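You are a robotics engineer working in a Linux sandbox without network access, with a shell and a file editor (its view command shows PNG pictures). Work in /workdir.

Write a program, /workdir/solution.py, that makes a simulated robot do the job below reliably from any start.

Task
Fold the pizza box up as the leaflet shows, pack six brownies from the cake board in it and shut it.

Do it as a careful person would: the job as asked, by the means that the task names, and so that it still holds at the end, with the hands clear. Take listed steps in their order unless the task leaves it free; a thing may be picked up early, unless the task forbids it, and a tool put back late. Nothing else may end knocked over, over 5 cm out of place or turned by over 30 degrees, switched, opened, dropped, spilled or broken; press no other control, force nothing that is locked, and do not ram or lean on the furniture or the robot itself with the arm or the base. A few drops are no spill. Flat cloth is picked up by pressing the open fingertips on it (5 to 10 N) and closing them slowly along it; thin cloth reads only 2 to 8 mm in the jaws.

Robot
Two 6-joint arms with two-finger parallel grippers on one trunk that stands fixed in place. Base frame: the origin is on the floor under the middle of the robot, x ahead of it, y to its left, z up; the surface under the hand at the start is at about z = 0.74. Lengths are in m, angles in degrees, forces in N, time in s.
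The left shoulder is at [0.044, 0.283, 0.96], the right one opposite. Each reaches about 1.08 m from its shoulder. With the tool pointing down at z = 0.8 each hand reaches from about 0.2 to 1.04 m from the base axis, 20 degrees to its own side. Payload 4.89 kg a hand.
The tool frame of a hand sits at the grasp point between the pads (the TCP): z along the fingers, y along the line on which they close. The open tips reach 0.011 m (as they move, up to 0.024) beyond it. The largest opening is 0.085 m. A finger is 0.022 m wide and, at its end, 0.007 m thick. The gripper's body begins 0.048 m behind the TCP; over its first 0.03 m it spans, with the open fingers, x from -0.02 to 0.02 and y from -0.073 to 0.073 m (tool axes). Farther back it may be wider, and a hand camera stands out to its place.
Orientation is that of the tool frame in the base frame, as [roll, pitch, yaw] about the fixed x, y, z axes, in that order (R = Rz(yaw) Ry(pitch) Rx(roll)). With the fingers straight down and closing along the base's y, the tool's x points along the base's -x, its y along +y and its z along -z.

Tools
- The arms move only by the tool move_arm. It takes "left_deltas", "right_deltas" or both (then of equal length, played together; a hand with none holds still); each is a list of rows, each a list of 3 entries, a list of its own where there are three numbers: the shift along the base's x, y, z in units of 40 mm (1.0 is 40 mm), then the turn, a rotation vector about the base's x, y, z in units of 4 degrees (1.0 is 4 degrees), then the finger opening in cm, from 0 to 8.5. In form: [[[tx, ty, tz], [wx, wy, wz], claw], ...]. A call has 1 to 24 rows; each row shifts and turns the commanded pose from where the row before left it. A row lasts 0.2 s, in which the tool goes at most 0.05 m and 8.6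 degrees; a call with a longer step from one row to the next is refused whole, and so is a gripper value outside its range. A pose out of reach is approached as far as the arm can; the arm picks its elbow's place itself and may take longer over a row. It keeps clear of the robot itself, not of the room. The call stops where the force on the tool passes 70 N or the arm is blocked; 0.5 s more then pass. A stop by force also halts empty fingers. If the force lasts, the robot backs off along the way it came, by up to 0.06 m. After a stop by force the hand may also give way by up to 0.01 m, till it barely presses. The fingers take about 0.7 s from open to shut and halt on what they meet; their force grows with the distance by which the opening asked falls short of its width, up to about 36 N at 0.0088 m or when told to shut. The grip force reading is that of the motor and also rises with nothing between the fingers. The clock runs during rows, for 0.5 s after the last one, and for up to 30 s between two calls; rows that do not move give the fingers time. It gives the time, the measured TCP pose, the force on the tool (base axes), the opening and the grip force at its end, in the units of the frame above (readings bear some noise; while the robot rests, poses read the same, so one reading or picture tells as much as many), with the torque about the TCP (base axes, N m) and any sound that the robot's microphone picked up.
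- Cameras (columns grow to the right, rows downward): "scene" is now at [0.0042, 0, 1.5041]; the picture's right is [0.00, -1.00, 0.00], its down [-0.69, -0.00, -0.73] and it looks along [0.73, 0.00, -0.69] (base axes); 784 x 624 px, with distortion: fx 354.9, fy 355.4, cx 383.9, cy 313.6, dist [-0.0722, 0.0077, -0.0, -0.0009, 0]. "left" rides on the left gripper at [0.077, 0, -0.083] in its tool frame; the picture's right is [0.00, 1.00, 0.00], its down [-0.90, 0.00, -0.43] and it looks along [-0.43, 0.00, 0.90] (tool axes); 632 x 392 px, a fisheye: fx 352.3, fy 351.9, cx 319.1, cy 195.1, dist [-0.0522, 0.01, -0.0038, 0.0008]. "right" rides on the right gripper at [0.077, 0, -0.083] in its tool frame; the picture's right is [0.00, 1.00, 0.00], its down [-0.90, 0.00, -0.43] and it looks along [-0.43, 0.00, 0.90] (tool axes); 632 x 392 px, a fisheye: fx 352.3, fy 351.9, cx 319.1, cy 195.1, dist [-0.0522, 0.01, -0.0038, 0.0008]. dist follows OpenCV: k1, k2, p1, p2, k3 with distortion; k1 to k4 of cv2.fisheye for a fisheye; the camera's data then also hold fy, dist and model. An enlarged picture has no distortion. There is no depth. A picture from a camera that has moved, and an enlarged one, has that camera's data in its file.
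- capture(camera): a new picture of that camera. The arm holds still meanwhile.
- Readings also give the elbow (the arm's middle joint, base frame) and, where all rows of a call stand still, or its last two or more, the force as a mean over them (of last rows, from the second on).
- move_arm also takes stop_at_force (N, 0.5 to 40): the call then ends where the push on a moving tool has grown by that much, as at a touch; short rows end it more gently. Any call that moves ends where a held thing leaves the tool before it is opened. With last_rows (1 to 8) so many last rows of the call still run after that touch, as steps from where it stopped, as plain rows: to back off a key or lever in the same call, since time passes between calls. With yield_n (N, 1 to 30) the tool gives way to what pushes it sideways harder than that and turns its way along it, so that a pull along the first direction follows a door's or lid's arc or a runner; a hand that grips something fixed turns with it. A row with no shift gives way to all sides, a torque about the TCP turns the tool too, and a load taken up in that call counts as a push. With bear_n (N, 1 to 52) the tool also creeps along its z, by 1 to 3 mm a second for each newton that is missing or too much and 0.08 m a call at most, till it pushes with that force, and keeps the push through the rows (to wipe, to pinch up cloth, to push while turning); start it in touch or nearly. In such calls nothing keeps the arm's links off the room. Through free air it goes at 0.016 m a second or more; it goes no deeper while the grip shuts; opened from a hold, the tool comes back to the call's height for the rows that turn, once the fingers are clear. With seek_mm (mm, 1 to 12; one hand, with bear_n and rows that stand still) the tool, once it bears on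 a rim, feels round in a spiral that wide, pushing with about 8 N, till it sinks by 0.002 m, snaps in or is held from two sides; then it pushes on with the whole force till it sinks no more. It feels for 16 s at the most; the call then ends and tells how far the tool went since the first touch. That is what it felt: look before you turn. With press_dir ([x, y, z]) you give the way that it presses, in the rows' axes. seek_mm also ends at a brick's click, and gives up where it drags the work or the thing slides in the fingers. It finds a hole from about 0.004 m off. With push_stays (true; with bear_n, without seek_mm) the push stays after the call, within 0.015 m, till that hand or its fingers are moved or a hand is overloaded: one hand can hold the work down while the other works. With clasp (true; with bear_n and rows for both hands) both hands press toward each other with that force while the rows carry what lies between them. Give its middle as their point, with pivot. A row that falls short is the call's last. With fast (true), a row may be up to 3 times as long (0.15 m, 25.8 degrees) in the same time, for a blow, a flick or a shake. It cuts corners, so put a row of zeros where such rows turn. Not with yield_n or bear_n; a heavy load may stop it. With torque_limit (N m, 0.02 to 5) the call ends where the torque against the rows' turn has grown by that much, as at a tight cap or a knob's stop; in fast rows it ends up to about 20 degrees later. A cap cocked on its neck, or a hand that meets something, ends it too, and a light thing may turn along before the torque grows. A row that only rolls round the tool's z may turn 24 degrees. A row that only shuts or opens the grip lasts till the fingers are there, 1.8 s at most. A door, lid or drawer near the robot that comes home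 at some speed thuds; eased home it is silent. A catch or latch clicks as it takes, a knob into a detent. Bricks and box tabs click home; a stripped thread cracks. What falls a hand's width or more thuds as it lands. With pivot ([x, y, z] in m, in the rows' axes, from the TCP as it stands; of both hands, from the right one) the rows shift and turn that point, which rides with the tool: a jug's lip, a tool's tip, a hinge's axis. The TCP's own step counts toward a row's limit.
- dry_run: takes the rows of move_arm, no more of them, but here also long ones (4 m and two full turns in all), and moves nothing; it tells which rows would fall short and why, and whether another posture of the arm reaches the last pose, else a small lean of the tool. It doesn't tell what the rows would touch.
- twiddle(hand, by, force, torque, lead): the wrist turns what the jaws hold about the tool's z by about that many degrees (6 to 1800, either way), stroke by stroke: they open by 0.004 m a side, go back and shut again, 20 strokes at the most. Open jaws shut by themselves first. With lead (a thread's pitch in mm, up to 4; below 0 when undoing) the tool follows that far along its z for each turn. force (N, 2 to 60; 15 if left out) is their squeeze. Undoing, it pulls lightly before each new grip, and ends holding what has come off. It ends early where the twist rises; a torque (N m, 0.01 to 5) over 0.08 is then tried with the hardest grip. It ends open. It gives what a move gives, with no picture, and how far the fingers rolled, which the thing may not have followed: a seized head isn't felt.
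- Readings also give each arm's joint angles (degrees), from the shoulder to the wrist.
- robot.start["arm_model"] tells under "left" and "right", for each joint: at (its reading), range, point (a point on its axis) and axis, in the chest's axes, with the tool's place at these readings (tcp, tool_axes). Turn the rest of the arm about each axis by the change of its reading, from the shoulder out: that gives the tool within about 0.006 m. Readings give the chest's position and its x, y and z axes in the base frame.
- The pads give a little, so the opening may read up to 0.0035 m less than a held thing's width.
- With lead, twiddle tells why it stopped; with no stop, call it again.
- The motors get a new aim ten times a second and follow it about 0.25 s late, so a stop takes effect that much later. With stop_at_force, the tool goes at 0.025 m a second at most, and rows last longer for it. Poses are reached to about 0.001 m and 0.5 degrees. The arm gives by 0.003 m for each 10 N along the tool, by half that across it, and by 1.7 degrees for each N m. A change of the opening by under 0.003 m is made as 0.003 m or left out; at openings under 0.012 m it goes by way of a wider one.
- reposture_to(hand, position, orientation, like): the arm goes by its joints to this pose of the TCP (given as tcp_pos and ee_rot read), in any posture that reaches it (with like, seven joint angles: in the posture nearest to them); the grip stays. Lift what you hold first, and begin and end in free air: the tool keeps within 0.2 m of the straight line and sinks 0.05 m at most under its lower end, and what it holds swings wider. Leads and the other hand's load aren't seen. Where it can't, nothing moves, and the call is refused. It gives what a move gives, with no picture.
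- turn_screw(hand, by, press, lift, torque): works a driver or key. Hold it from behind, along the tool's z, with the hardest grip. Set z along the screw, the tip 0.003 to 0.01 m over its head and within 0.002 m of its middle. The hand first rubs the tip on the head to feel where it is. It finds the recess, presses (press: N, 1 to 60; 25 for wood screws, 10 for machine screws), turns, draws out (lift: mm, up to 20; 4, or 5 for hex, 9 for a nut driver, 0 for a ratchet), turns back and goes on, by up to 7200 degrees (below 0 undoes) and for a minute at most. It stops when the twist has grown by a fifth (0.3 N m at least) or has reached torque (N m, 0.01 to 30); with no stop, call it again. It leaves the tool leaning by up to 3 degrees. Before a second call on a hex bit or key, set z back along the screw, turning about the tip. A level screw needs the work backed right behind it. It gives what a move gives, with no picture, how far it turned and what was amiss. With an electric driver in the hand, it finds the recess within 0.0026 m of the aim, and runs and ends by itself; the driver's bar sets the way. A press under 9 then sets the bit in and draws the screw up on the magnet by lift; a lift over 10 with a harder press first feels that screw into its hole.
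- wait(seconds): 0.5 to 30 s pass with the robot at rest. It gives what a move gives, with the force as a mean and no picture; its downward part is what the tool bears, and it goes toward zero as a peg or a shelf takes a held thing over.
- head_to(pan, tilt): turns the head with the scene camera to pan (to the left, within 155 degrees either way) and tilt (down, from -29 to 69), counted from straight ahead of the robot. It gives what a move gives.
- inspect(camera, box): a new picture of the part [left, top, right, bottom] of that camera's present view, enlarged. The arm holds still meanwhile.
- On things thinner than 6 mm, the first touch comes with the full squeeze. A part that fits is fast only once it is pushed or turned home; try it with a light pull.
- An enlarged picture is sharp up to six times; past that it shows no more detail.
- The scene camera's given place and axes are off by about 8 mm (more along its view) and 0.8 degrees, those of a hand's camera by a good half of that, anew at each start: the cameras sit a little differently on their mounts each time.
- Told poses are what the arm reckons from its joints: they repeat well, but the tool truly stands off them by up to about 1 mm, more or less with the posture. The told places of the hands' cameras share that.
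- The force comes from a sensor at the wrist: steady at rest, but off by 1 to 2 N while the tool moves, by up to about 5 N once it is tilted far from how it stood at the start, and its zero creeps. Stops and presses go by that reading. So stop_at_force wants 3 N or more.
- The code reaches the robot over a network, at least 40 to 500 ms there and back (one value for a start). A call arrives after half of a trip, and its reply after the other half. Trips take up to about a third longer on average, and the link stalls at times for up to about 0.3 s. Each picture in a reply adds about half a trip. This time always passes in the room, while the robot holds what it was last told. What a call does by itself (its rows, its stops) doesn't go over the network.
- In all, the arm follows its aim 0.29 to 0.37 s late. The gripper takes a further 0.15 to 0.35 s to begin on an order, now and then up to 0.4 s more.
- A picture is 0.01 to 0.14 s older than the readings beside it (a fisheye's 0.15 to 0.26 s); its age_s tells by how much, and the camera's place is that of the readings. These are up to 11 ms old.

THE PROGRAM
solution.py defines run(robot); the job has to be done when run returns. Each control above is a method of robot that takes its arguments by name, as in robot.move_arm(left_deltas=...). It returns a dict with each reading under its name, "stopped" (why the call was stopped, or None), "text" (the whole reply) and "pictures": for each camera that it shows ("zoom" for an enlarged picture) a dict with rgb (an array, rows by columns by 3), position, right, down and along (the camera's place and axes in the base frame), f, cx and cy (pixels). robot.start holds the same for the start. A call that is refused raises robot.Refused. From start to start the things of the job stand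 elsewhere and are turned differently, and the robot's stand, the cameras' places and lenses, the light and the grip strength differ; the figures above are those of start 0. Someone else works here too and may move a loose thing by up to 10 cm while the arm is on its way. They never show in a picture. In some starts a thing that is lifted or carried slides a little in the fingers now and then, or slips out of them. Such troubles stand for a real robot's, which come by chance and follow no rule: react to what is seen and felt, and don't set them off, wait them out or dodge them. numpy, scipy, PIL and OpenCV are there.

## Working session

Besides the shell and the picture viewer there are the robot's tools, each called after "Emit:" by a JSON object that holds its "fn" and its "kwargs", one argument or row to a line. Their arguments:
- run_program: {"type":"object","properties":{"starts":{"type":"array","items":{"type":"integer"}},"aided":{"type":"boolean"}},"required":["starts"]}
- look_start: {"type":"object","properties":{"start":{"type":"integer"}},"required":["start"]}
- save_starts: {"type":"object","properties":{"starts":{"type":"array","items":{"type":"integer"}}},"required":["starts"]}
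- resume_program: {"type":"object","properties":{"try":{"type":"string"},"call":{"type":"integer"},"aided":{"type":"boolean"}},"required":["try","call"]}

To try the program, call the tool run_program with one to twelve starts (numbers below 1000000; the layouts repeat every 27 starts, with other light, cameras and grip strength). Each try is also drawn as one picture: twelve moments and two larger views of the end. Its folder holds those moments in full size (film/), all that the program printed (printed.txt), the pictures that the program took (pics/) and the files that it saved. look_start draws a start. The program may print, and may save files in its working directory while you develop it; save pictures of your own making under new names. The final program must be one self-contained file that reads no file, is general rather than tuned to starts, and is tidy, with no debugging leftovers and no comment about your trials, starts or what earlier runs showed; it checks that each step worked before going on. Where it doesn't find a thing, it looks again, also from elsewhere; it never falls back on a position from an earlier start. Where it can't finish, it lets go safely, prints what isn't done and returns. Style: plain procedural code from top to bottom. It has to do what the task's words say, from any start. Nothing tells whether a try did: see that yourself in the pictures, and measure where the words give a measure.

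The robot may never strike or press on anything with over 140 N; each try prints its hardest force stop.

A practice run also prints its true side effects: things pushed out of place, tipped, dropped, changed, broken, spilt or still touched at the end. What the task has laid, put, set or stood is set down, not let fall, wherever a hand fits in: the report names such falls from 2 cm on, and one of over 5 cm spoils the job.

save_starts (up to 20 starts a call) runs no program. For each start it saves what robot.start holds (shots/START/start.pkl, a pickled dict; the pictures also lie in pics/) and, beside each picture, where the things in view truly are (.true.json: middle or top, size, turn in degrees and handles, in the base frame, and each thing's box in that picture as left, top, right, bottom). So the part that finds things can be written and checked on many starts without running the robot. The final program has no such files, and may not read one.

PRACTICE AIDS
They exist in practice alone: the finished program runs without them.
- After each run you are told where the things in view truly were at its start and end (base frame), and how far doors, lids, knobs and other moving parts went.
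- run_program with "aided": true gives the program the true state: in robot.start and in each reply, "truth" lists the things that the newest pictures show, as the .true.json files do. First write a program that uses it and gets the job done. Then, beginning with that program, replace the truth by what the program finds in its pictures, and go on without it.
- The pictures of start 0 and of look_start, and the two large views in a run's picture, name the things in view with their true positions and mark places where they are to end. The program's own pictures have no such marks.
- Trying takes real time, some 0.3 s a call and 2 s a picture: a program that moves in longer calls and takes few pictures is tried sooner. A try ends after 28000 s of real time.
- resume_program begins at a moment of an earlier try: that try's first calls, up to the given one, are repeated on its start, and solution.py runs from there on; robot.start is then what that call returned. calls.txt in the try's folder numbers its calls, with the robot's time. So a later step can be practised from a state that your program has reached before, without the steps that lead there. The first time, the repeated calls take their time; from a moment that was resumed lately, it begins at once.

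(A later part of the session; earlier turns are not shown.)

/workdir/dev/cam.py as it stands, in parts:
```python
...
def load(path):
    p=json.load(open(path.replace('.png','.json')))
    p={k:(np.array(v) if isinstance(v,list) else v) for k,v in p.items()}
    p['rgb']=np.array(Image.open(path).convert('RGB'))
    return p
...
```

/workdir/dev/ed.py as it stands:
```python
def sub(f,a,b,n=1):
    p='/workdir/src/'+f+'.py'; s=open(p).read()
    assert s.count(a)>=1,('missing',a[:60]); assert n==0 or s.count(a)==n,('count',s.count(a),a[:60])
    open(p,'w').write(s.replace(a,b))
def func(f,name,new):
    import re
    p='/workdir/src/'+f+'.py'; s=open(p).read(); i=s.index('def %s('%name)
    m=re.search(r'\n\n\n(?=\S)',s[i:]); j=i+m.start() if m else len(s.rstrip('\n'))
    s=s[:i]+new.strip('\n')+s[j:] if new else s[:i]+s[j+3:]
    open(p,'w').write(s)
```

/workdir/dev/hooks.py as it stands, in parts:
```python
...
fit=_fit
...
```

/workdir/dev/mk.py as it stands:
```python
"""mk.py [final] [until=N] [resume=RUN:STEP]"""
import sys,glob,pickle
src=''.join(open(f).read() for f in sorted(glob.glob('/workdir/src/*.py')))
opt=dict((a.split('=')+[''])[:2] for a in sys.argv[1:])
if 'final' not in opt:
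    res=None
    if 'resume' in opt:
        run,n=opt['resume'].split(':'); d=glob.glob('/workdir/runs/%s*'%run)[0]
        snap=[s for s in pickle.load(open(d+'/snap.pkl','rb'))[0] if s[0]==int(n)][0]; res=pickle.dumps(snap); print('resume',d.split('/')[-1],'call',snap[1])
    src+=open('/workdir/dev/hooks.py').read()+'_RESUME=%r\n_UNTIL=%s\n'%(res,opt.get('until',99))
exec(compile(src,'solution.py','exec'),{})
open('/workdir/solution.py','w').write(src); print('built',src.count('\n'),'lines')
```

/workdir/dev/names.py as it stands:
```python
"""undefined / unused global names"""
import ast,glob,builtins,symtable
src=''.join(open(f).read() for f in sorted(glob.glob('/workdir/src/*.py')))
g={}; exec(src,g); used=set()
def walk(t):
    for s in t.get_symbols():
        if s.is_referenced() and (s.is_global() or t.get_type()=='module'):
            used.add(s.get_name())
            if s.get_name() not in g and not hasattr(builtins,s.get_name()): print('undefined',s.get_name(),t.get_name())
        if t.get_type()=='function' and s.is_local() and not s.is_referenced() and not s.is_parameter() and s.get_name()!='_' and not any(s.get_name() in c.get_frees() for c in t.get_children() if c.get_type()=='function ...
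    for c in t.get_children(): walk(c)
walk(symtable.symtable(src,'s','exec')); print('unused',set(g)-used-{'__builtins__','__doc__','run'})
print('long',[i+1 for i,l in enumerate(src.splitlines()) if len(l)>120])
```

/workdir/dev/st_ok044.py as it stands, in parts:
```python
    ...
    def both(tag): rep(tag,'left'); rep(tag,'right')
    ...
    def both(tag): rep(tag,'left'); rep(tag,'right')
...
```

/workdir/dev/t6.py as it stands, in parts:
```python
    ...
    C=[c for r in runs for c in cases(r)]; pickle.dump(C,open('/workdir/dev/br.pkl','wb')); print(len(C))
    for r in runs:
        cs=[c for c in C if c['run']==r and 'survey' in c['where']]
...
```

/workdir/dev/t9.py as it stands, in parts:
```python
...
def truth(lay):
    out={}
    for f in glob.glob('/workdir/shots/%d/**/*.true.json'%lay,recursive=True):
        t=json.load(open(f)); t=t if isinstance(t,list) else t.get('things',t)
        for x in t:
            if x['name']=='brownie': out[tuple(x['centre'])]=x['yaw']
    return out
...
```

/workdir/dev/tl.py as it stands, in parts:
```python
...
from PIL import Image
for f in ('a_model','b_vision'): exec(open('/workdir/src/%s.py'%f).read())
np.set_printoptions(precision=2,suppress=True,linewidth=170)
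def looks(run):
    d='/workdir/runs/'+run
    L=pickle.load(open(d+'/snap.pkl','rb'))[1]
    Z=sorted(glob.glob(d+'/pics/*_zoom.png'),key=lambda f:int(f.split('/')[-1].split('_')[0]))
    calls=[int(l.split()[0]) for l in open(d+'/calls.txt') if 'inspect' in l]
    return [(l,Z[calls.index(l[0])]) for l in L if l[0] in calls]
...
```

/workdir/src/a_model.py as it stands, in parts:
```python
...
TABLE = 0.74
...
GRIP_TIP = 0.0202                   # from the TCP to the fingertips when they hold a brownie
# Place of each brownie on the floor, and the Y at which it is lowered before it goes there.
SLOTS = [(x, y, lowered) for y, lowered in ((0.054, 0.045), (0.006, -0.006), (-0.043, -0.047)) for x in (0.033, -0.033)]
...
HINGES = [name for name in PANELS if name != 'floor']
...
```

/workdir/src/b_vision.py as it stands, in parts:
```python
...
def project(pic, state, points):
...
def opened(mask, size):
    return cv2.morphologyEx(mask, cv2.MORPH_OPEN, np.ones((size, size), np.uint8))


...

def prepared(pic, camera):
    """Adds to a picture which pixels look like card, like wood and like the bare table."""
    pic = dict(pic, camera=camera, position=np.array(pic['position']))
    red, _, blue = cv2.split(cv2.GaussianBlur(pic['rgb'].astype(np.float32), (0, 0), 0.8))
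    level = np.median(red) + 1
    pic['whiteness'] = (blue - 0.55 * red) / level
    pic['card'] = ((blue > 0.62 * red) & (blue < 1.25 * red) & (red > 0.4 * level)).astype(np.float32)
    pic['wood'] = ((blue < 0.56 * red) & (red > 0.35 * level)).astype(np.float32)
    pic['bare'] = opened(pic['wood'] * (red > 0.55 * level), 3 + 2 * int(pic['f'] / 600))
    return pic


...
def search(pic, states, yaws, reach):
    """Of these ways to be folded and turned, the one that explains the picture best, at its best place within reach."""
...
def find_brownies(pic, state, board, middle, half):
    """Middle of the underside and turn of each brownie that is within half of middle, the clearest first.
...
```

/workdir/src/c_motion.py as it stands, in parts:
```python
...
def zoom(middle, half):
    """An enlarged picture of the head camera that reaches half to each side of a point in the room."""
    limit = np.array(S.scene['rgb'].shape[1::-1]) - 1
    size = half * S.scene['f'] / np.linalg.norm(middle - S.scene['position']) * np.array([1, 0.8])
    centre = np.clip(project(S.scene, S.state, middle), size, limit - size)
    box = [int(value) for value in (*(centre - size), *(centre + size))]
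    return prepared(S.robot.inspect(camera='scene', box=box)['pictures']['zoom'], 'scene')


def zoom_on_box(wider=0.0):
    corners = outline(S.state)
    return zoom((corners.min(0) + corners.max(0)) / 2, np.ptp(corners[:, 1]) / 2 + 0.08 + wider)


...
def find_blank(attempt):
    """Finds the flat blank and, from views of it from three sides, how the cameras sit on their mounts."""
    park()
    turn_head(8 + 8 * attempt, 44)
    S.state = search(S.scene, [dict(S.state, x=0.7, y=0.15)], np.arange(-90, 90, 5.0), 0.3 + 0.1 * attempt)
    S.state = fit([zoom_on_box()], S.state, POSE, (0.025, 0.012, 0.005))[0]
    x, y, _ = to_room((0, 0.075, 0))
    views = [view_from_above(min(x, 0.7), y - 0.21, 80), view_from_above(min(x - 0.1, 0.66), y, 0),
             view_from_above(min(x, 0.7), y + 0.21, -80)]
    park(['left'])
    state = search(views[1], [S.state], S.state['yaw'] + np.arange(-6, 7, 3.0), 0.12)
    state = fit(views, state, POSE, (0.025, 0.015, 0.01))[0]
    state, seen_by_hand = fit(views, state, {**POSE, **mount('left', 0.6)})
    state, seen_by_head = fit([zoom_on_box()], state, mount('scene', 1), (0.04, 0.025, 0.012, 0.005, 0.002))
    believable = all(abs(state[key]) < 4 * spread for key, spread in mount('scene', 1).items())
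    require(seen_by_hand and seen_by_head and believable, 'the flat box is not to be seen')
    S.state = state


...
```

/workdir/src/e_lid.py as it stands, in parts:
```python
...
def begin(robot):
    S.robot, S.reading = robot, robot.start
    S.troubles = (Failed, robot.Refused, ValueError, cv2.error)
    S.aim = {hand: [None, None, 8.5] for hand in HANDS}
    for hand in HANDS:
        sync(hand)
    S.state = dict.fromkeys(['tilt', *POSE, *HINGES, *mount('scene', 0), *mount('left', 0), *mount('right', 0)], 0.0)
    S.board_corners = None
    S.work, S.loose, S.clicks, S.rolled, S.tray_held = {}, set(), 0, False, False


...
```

```bash
cd /workdir; ls shots | wc -l; ls shots/200 shots/200/pics; head -c 900 dev/t3.py; python3 -c "
import json,glob
t=json.load(open(glob.glob('/workdir/shots/200/pics/*scene.true.json')[0])); print(str(t)[:500])"
```

```text
87
shots/200:
pics
start.pkl

shots/200/pics:
000_left.json
000_left.png
000_left.true.json
000_right.json
000_right.png
000_right.true.json
000_scene.json
000_scene.png
000_scene.true.json
import sys
exec(open('/workdir/dev/tl.py').read())
def zoom_at(run,call):
    d='/workdir/runs/'+run
    Z=sorted(glob.glob(d+'/pics/*_zoom.png'),key=lambda f:int(f.split('/')[-1].split('_')[0]))
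    calls=[int(l.split()[0]) for l in open(d+'/calls.txt') if 'inspect' in l]
    return Z[calls.index(call)]
if __name__=='__main__':
    show([cv2.resize(np.array(Image.open(zoom_at(sys.argv[1],int(c))).convert('RGB')),(700,560)) for c in sys.argv[2:]],2)
{'time_s': 0.0, 'things': [{'name': 'pizza box', 'centre': [0.865, 0.185, 0.741], 'size': [0.192, 0.171, 0.002], 'yaw': 23.0, 'tilt': 0, 'foot_top_z': [0.74, 0.742], 'box': [290, 280, 367, 338]}, {'name': 'brownie', 'centre': [0.942, -0.194, 0.76], 'size': [0.044, 0.044, 0.02], 'yaw': -78.0, 'tilt': 0, 'foot_top_z': [0.75, 0.77], 'box': [450, 280, 469, 296]}, {'name': 'pizza box inside', 'top': [0.864, 0.186, 0.742], 'size': [0.166, 0.136], 'yaw': 23.0}, {'name': 'brownie', 'centre': [0.847, -0.
```

```bash
cd /workdir && cat > dev/t14.py <<'EOF'
"""colours of card, table, board and cake in the start pictures"""
exec(open('/workdir/dev/t3.py').read().split("if __name__")[0])
import json,os
np.set_printoptions(precision=2,suppress=True,linewidth=170)
ST={(c,i):0.0 for c in ('scene','left','right') for i in range(6)}
def sample_at(pic,pts):
    uv=project(pic,ST,np.array(pts)); h,w=pic['rgb'].shape[:2]
    ok=((uv>3)&(uv<[w-4,h-4])).all(1)
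    return cv2.GaussianBlur(pic['rgb'].astype(np.float32),(0,0),0.8)[uv[ok,1].round().astype(int),uv[ok,0].round().astype(int)]
def stats():
  out=[]
  for d in sorted(glob.glob('/workdir/shots/*'),key=lambda d:int(d.split('/')[-1])):
    start=pickle.load(open(d+'/start.pkl','rb'))
    T=sum([json.load(open(f))['things'] for f in glob.glob(d+'/pics/*true.json')],[])
    box=[t for t in T if t['name']=='pizza box']; B={tuple(t['centre']):t for t in T if t['name']=='brownie'}
    if not box or len(B)<6: continue
    c=np.array(box[0]['centre']); R=rot(EZ,box[0]['yaw']); bc=np.mean(list(B),0); RB=rot(EZ,np.mean([t['yaw'] for t in B.values()])+90)
    card=[c+R@(x,y,0) for x in np.linspace(-.08,.08,6) for y in np.linspace(-.12,.28,12)]
    wood=[c+R@(x,y,0) for x in (-.13,.13) for y in np.linspace(-.2,-.165,5)]+[c+R@(x,y,0) for x in (-.17,.17) for y in np.linspace(-.1,.3,14)]
    board=[bc+RB@(x,y,-.01) for x in np.linspace(-.115,.09,20) for y in (-.002,0.002)]
    for cam in ('scene','left','right'):
        pic=dict(start['pictures'][cam],camera=cam); pic['position']=np.array(pic['position'])
        row=dict(start=int(d.split('/')[-1]),cam=cam,pic=pic)
        for n,p in (('card',card),('wood',wood),('board',board)):
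            v=sample_at(pic,p); row[n]=np.median(v,0) if len(v)>15 else None
        out.append(row)
  return out
if __name__=='__main__':
  O=stats()
  for cam in ('scene','left','right'):
    for n in ('card','wood','board'):
        V=np.array([r[n] for r in O if r['cam']==cam and r[n] is not None])
        if len(V): print(cam,n,len(V),'b/r',np.percentile(V[:,2]/V[:,0],[0,3,10,50,90,97,100]),'red',np.percentile(V[:,0],[0,50,100]))
  S_=[r for r in O if r['cam']=='scene']; br=lambda v:v[2]/v[0]
  for n in ('wood','board'): print(n,'/card',np.percentile([br(r[n])/br(r['card']) for r in S_],[0,3,10,50,90,97,100]))
  S_.sort(key=lambda r:br(r['card']))
  for r in S_[:4]+S_[-7:]:
    rgb=r['pic']['rgb'].astype(float)+1
    print(r['start'],np.array([br(r[n]) for n in ('card','wood','board')]),'img median b/r %.2f'%np.median(rgb[...,2]/rgb[...,0]))
EOF
python3 dev/t14.py
```

```text
scene card 87 b/r [0.69 0.72 0.76 0.83 0.92 0.96 1.09] red [120.46 165.5  235.79]
scene wood 87 b/r [0.2  0.22 0.23 0.32 0.41 0.45 0.53] red [ 96.23 137.12 185.3 ]
scene board 87 b/r [0.11 0.19 0.24 0.31 0.42 0.44 0.48] red [ 47.83 108.03 153.72]
left card 87 b/r [0.72 0.74 0.76 0.84 0.93 0.99 1.04] red [151.03 211.39 254.73]
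left wood 87 b/r [0.3  0.31 0.31 0.39 0.48 0.52 0.62] red [121.81 172.09 252.44]
left board 87 b/r [0.23 0.27 0.33 0.41 0.5  0.55 0.66] red [ 71.89 132.15 181.28]
right card 85 b/r [0.73 0.74 0.76 0.83 0.93 0.97 1.01] red [121.49 202.47 254.59]
right wood 87 b/r [0.21 0.26 0.28 0.37 0.48 0.52 0.61] red [ 55.18 153.42 207.7 ]
right board 87 b/r [0.23 0.28 0.31 0.4  0.49 0.54 0.56] red [ 48.65 138.96 186.61]
wood /card [0.27 0.28 0.3  0.38 0.47 0.53 0.56]
board /card [0.12 0.24 0.28 0.38 0.48 0.5  0.54]
213 [0.69 0.33 0.34] img median b/r 0.64
228 [0.71 0.23 0.24] img median b/r 0.67
226 [0.71 0.22 0.26] img median b/r 0.67
18 [0.72 0.2  0.22] img median b/r 0.66
16 [0.93 0.27 0.11] img median b/r 0.83
209 [0.94 0.43 0.39] img median b/r 0.90
252 [0.94 0.53 0.48] img median b/r 0.90
211 [0.94 0.41 0.46] img median b/r 0.93
224 [0.98 0.32 0.39] img median b/r 0.95
202 [0.98 0.39 0.27] img median b/r 0.93
118 [1.09 0.38 0.43] img median b/r 1.08
```

```bash
cd /workdir && cat > /tmp/e.py <<'EOF'
exec(open('/workdir/dev/ed.py').read())
func('b_vision','prepared','''
def tones(rgb):
    """The ratio of blue to red in the wood and in the card of a picture that shows both."""
    red, _, blue = cv2.split(cv2.resize(rgb, None, fx=0.25, fy=0.25, interpolation=cv2.INTER_AREA) + 1.0)
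    ratios = (blue / red)[(red > 0.5 * np.median(red)) & (blue < 1.5 * red)]
    wood, card = WOOD_TONE, CARD_TONE
    for _ in range(4):
        paler = ratios > (wood + card) / 2
        wood, card = np.median(np.r_[wood, ratios[~paler]]), np.median(np.r_[card, ratios[paler]])
    return wood, card


def prepared(pic, camera, known_tones=None):
    """Adds to a picture which pixels look like card, like wood and like the bare table, whatever its colour cast."""
    pic = dict(pic, camera=camera, position=np.array(pic['position']))
    wood, card = known_tones or tones(pic['rgb'])
    red, _, blue = cv2.split(cv2.GaussianBlur(pic['rgb'].astype(np.float32), (0, 0), 0.8))
    blue = np.float32(WOOD_TONE * red + (blue - wood * red) * (CARD_TONE - WOOD_TONE) / (card - wood))
    level = np.median(red) + 1
    pic['whiteness'] = (blue - 0.55 * red) / level
    pic['card'] = ((blue > 0.62 * red) & (blue < 1.25 * red) & (red > 0.4 * level)).astype(np.float32)
    pic['wood'] = ((blue < 0.58 * red) & (red > 0.35 * level)).astype(np.float32)
    pic['bare'] = opened(pic['wood'] * (red > 0.55 * level), 3 + 2 * int(pic['f'] / 600))
    return pic
''')
sub('a_model',"""# Place of each brownie""","""WOOD_TONE, CARD_TONE = 0.32, 0.83   # ratio of blue to red, to which all pictures are brought
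# Place of each brownie""")
sub('c_motion',"['pictures']['zoom'], 'scene')","['pictures']['zoom'], 'scene', S.tones)")
sub('c_motion',"""    S.state = fit([zoom_on_box()], S.state, POSE, (0.025, 0.012, 0.005))[0]
""","""    S.tones = tones(zoom_on_box(-0.08)['rgb'])
    S.state = fit([zoom_on_box()], S.state, POSE, (0.025, 0.012, 0.005))[0]
""")
sub('e_lid',"    S.board_corners = None\n","    S.board_corners = S.tones = None\n")
EOF
python3 /tmp/e.py && python3 dev/mk.py && python3 dev/names.py | tail -1; cat dev/tl.py | head -40
```

```text
built 1602 lines
long []
"""offline access to the fits of a run"""
import pickle,glob,sys,json
sys.path.insert(0,'/workdir/dev')
from cam import load
from PIL import Image
for f in ('a_model','b_vision'): exec(open('/workdir/src/%s.py'%f).read())
np.set_printoptions(precision=2,suppress=True,linewidth=170)
def looks(run):
    d='/workdir/runs/'+run
    L=pickle.load(open(d+'/snap.pkl','rb'))[1]
    Z=sorted(glob.glob(d+'/pics/*_zoom.png'),key=lambda f:int(f.split('/')[-1].split('_')[0]))
    calls=[int(l.split()[0]) for l in open(d+'/calls.txt') if 'inspect' in l]
    return [(l,Z[calls.index(l[0])]) for l in L if l[0] in calls]
def overlay(pic,st,w=520):
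    im=pic['rgb'].copy(); fr=panel_frames(st)
    found,_=find_edges(pic,st,0.002)
    for n,(t,s) in fr.items():
        uv=project(pic,st,np.array([(x,y,0) for x,y in PANELS[n][3]])@t.T+s); cv2.polylines(im,[np.round(uv).astype(np.int32)],True,(0,0,255),1)
    for n,e in found.items():
        for p in project(pic,st,e[0]@fr[n][0].T+fr[n][1]): cv2.circle(im,tuple(np.round(p).astype(int)),2,(0,255,0),-1)
    return cv2.resize(im,(w,int(w*0.8)),interpolation=cv2.INTER_AREA)
def show(ims,n=3):
    ims=list(ims)
    while len(ims)%n: ims.append(ims[0]*0)
    Image.fromarray(np.vstack([np.hstack(ims[i:i+n]) for i in range(0,len(ims),n)])).save('/workdir/o.jpg',quality=88)
```

```bash
cd /workdir && cat > dev/t15.py <<'EOF'
exec(open('/workdir/dev/t14.py').read().split("if __name__=='__main__':\n  O=")[0])
from multiprocessing import Pool
cv2.setNumThreads(1)
OLD={}; exec(open('/workdir/keep/src_072/a_model.py').read()+open('/workdir/keep/src_072/b_vision.py').read(),OLD)
def rough(r):
    d='/workdir/shots/%d'%r['start']; T=[t for f in glob.glob(d+'/pics/*true.json') for t in json.load(open(f))['things'] if t['name']=='pizza box'][0]
    st={**dict.fromkeys(['tilt','yaw',*HINGES],0.0),**ST,'x':0.7,'y':0.15}
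    s=search(prepared(r['pic'],'scene'),[st],np.arange(-90,90,5.0),0.3)
    u,v=project(r['pic'],s,np.array([s['x'],s['y']+0.07,TABLE])).astype(int)
    return np.hypot(s['x']-T['centre'][0],s['y']-T['centre'][1])*1000,abs(s['yaw']-T['yaw']),*np.subtract(tones(np.ascontiguousarray(r['pic']['rgb'][v-72:v+72,u-90:u+90])),[r[n][2]/r[n][0] for n in('wood','card')])
def fits(run):
    L=looks(run); tn=tones(load([f for l,f in L if 'x' in l[2]][0])['rgb']); out=[]
    for (call,st,sp,a,res,now),f in [x for x in L if x[0][0]>20 and x[0][4][1]>0 and 'pizza box' in x[0][5]][::6]:
        p=load(f); c=now['pizza box']['centre']
        A=OLD['fit']([OLD['prepared'](p,'scene')],st,sp,*a); B=fit([prepared(p,'scene',tn)],st,sp,*a)
        out.append((A[1],B[1],np.hypot(A[0]['x']-B[0]['x'],A[0]['y']-B[0]['y'])*1000))
    o=np.array(out); return run,np.round(tn,2),o[:,:2].mean(0).round(),(o[:,1]/np.maximum(o[:,0],1)).min().round(2),o[:,2].max().round(1)
if __name__=='__main__':
    with Pool(2) as p:
        R=np.array(p.map(rough,[r for r in stats() if r['cam']=='scene']))
        print('rough mm, deg, dwood, dcard\n',np.percentile(R,[0,50,95,100],axis=0))
        for x in p.map(fits,[d.split('/')[-1] for d in sorted(glob.glob('/workdir/runs/07[12]*'))]): print(*x)
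EOF
time timeout 570 python3 dev/t15.py
```

```text
rough mm, deg, dwood, dcard
 [[ 1.    0.   -0.16 -0.02]
 [17.26  1.    0.   -0.  ]
 [33.31  3.    0.04  0.01]
 [49.24  4.    0.05  0.01]]
071_start108 [0.32 0.79] [281. 282.] 0.99 0.1
071_start109 [0.26 0.77] [280. 285.] 1.0 0.1
071_start110 [0.29 0.77] [311. 315.] 0.96 0.1
071_start111 [0.42 0.88] [313. 309.] 0.9 0.1
071_start112 [0.36 0.89] [309. 308.] 0.98 0.1
071_start113 [0.34 0.78] [292. 295.] 0.99 0.0
071_start114 [0.34 0.81] [294. 295.] 0.99 0.0
071_start70 [0.26 0.73] [294. 298.] 0.95 0.2
072_start115 [0.23 0.71] [274. 290.] 0.96 0.2
072_start116 [0.35 0.9 ] [316. 310.] 0.95 0.1
072_start117 [0.21 0.67] [277. 295.] 0.93 0.9
072_start118 [0.41 1.01] [301. 288.] 0.91 0.2
072_start119 [0.35 0.83] [281. 282.] 0.99 0.1
072_start120 [0.37 0.86] [301. 295.] 0.93 0.0
072_start121 [0.19 0.7 ] [295. 308.] 0.89 0.2
072_start122 [0.24 0.77] [282. 284.] 0.9 0.4
072_start124 [0.24 0.68] [292. 298.] 0.85 3.5
072_start125 [0.3  0.76] [293. 296.] 0.99 0.1
072_start126 [0.36 0.87] [316. 311.] 0.95 0.0
072_start127 [0.25 0.75] [275. 286.] 0.99 0.3
real	1m23.415s
user	2m30.023s
sys	0m1.802s
```

```bash
cd /workdir && cat > dev/t16.py <<'EOF'
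exec(open('/workdir/dev/t15.py').read().split("if __name__=='__main__':\n    with")[0])
import functools
@functools.cache
def tn(run): return tones(load([f for l,f in looks(run) if 'x' in l[2]][0])['rgb'])
def one(c):
    p=load(c['file']); a=(c['state'],c['board'],c['middle'],c['half'])
    A=OLD['find_brownies'](OLD['prepared'](p,'scene'),*a); B=find_brownies(prepared(p,'scene',tn(c['run'])),*a)
    tb=lambda p:np.round((p-[c['state']['x'],c['state']['y'],TABLE])@rot(EZ,c['state']['yaw'])*1000).astype(int).tolist()
    keep=lambda p:np.abs(p-c['middle'])[:2].max()<c['half']-0.03
    return c['run'],c['call'],c['half'],[tb(p) for p,_ in A if keep(p) and not any(np.linalg.norm(p-q)<0.004 for q,_ in B)],[tb(p) for p,_ in B if keep(p) and not any(np.linalg.norm(p-q)<0.004 for q,_ in A)]
if __name__=='__main__':
    run='072_start124'
    for (call,st,sp,a,res,now),f in [x for x in looks(run) if x[0][0]>20 and x[0][4][1]>0 and 'pizza box' in x[0][5]][::6]:
        p=load(f); c=now['pizza box']['centre']; B=fit([prepared(p,'scene',tn(run))],st,sp,*a)
        if np.hypot(res[0]['x']-B[0]['x'],res[0]['y']-B[0]['y'])>0.001: print(call,c,[(round(s['x'],4),round(s['y'],4),round(s['back']),round(s['front']),q) for s,q in (res,B)])
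    C=[c for c in pickle.load(open('/workdir/dev/br.pkl','rb')) if 'find_board' in c['where'] or c['call']%3==0]
    with Pool(2) as p: R=[r for r in p.map(one,C,chunksize=10) if r[3] or r[4]]
    print(len(C),len(R))
    for r in R[:25]: print(*r)
EOF
sed -i 's/^    for r in runs:/    for r in []:/' dev/t6.py; python3 dev/t6.py 052 055 056 071 072 | head -1; time timeout 560 python3 dev/t16.py
```

```text
1338
99 [0.719, 0.241, 0.741] [(np.float64(0.7191), np.float64(0.2418), 0, 0, np.int64(63)), (np.float64(0.7226), np.float64(0.2425), 0, 0, np.int64(68))]
550 17
072_start118 18 0.19 [] [[-45, -227, 10]]
072_start118 24 0.23 [] [[-45, -227, 10]]
072_start118 29 0.38 [] [[-45, -227, 10]]
072_start118 30 0.27 [] [[-45, -227, 10]]
072_start118 296 0.19 [] [[-81, -264, 10]]
072_start118 306 0.23 [] [[-81, -262, 10]]
072_start118 330 0.28 [] [[-45, -228, 10]]
072_start118 333 0.15 [] [[36, -237, 10]]
072_start118 360 0.19 [] [[-44, -229, 10]]
072_start118 366 0.19 [] [[-44, -229, 10]]
072_start118 477 0.28 [] [[-45, -228, 10]]
072_start118 483 0.28 [] [[-45, -228, 10]]
072_start118 486 0.15 [] [[-44, -228, 10]]
072_start118 513 0.19 [] [[-44, -229, 10]]
072_start118 519 0.19 [] [[-44, -229, 10]]
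072_start124 17 0.38 [[-172, -28, 0]] []
072_start124 278 0.38 [[-131, -62, 0]] []
real	4m33.661s
user	8m33.567s
sys	0m16.333s
```

```bash
cd /workdir; cp -r src keep/src_073; python3 - <<'EOF'
exec(open('/workdir/dev/t14.py').read().split("if __name__=='__main__':\n  O=")[0])
O=stats(); br=lambda v:v[2]/v[0]
L=[r for r in O if r['cam']=='left']; S_=[r for r in O if r['cam']=='scene']
f=lambda rs,k:[(r['start'],r['start']%27,round(float(k(r)),2)) for r in sorted(rs,key=k)]
print('left wood',f(L,lambda r:br(r['wood']))[-3:]); print('left gap',f(L,lambda r:br(r['card'])-br(r['wood']))[:3]); print('left bright',f(L,lambda r:r['wood'][0])[-3:])
print('scene gap',f(S_,lambda r:br(r['card'])-br(r['wood']))[:3]); x=f(S_,lambda r:r['wood'][0]); print('scene level',x[:3],x[-3:])
sh=f(S_,lambda r:cv2.Laplacian(cv2.GaussianBlur(r['pic']['rgb'][...,1],(0,0),0.7),cv2.CV_32F).std()); print('sharp',sh[:3],sh[-2:])
EOF
```

```text
left wood [(251, 8, 0.54), (252, 9, 0.54), (224, 8, 0.62)]
left gap [(251, 8, 0.34), (232, 16, 0.34), (25, 25, 0.36)]
left bright [(223, 7, 233.12), (247, 4, 233.12), (237, 21, 252.44)]
scene gap [(213, 24, 0.36), (205, 16, 0.38), (218, 2, 0.39)]
scene level [(13, 13, 96.23), (238, 22, 99.63), (239, 23, 101.49)] [(237, 21, 179.35), (9, 9, 180.77), (252, 9, 185.3)]
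sharp [(13, 13, 5.93), (258, 15, 6.83), (256, 13, 6.85)] [(25, 25, 12.14), (252, 9, 12.47)]
```

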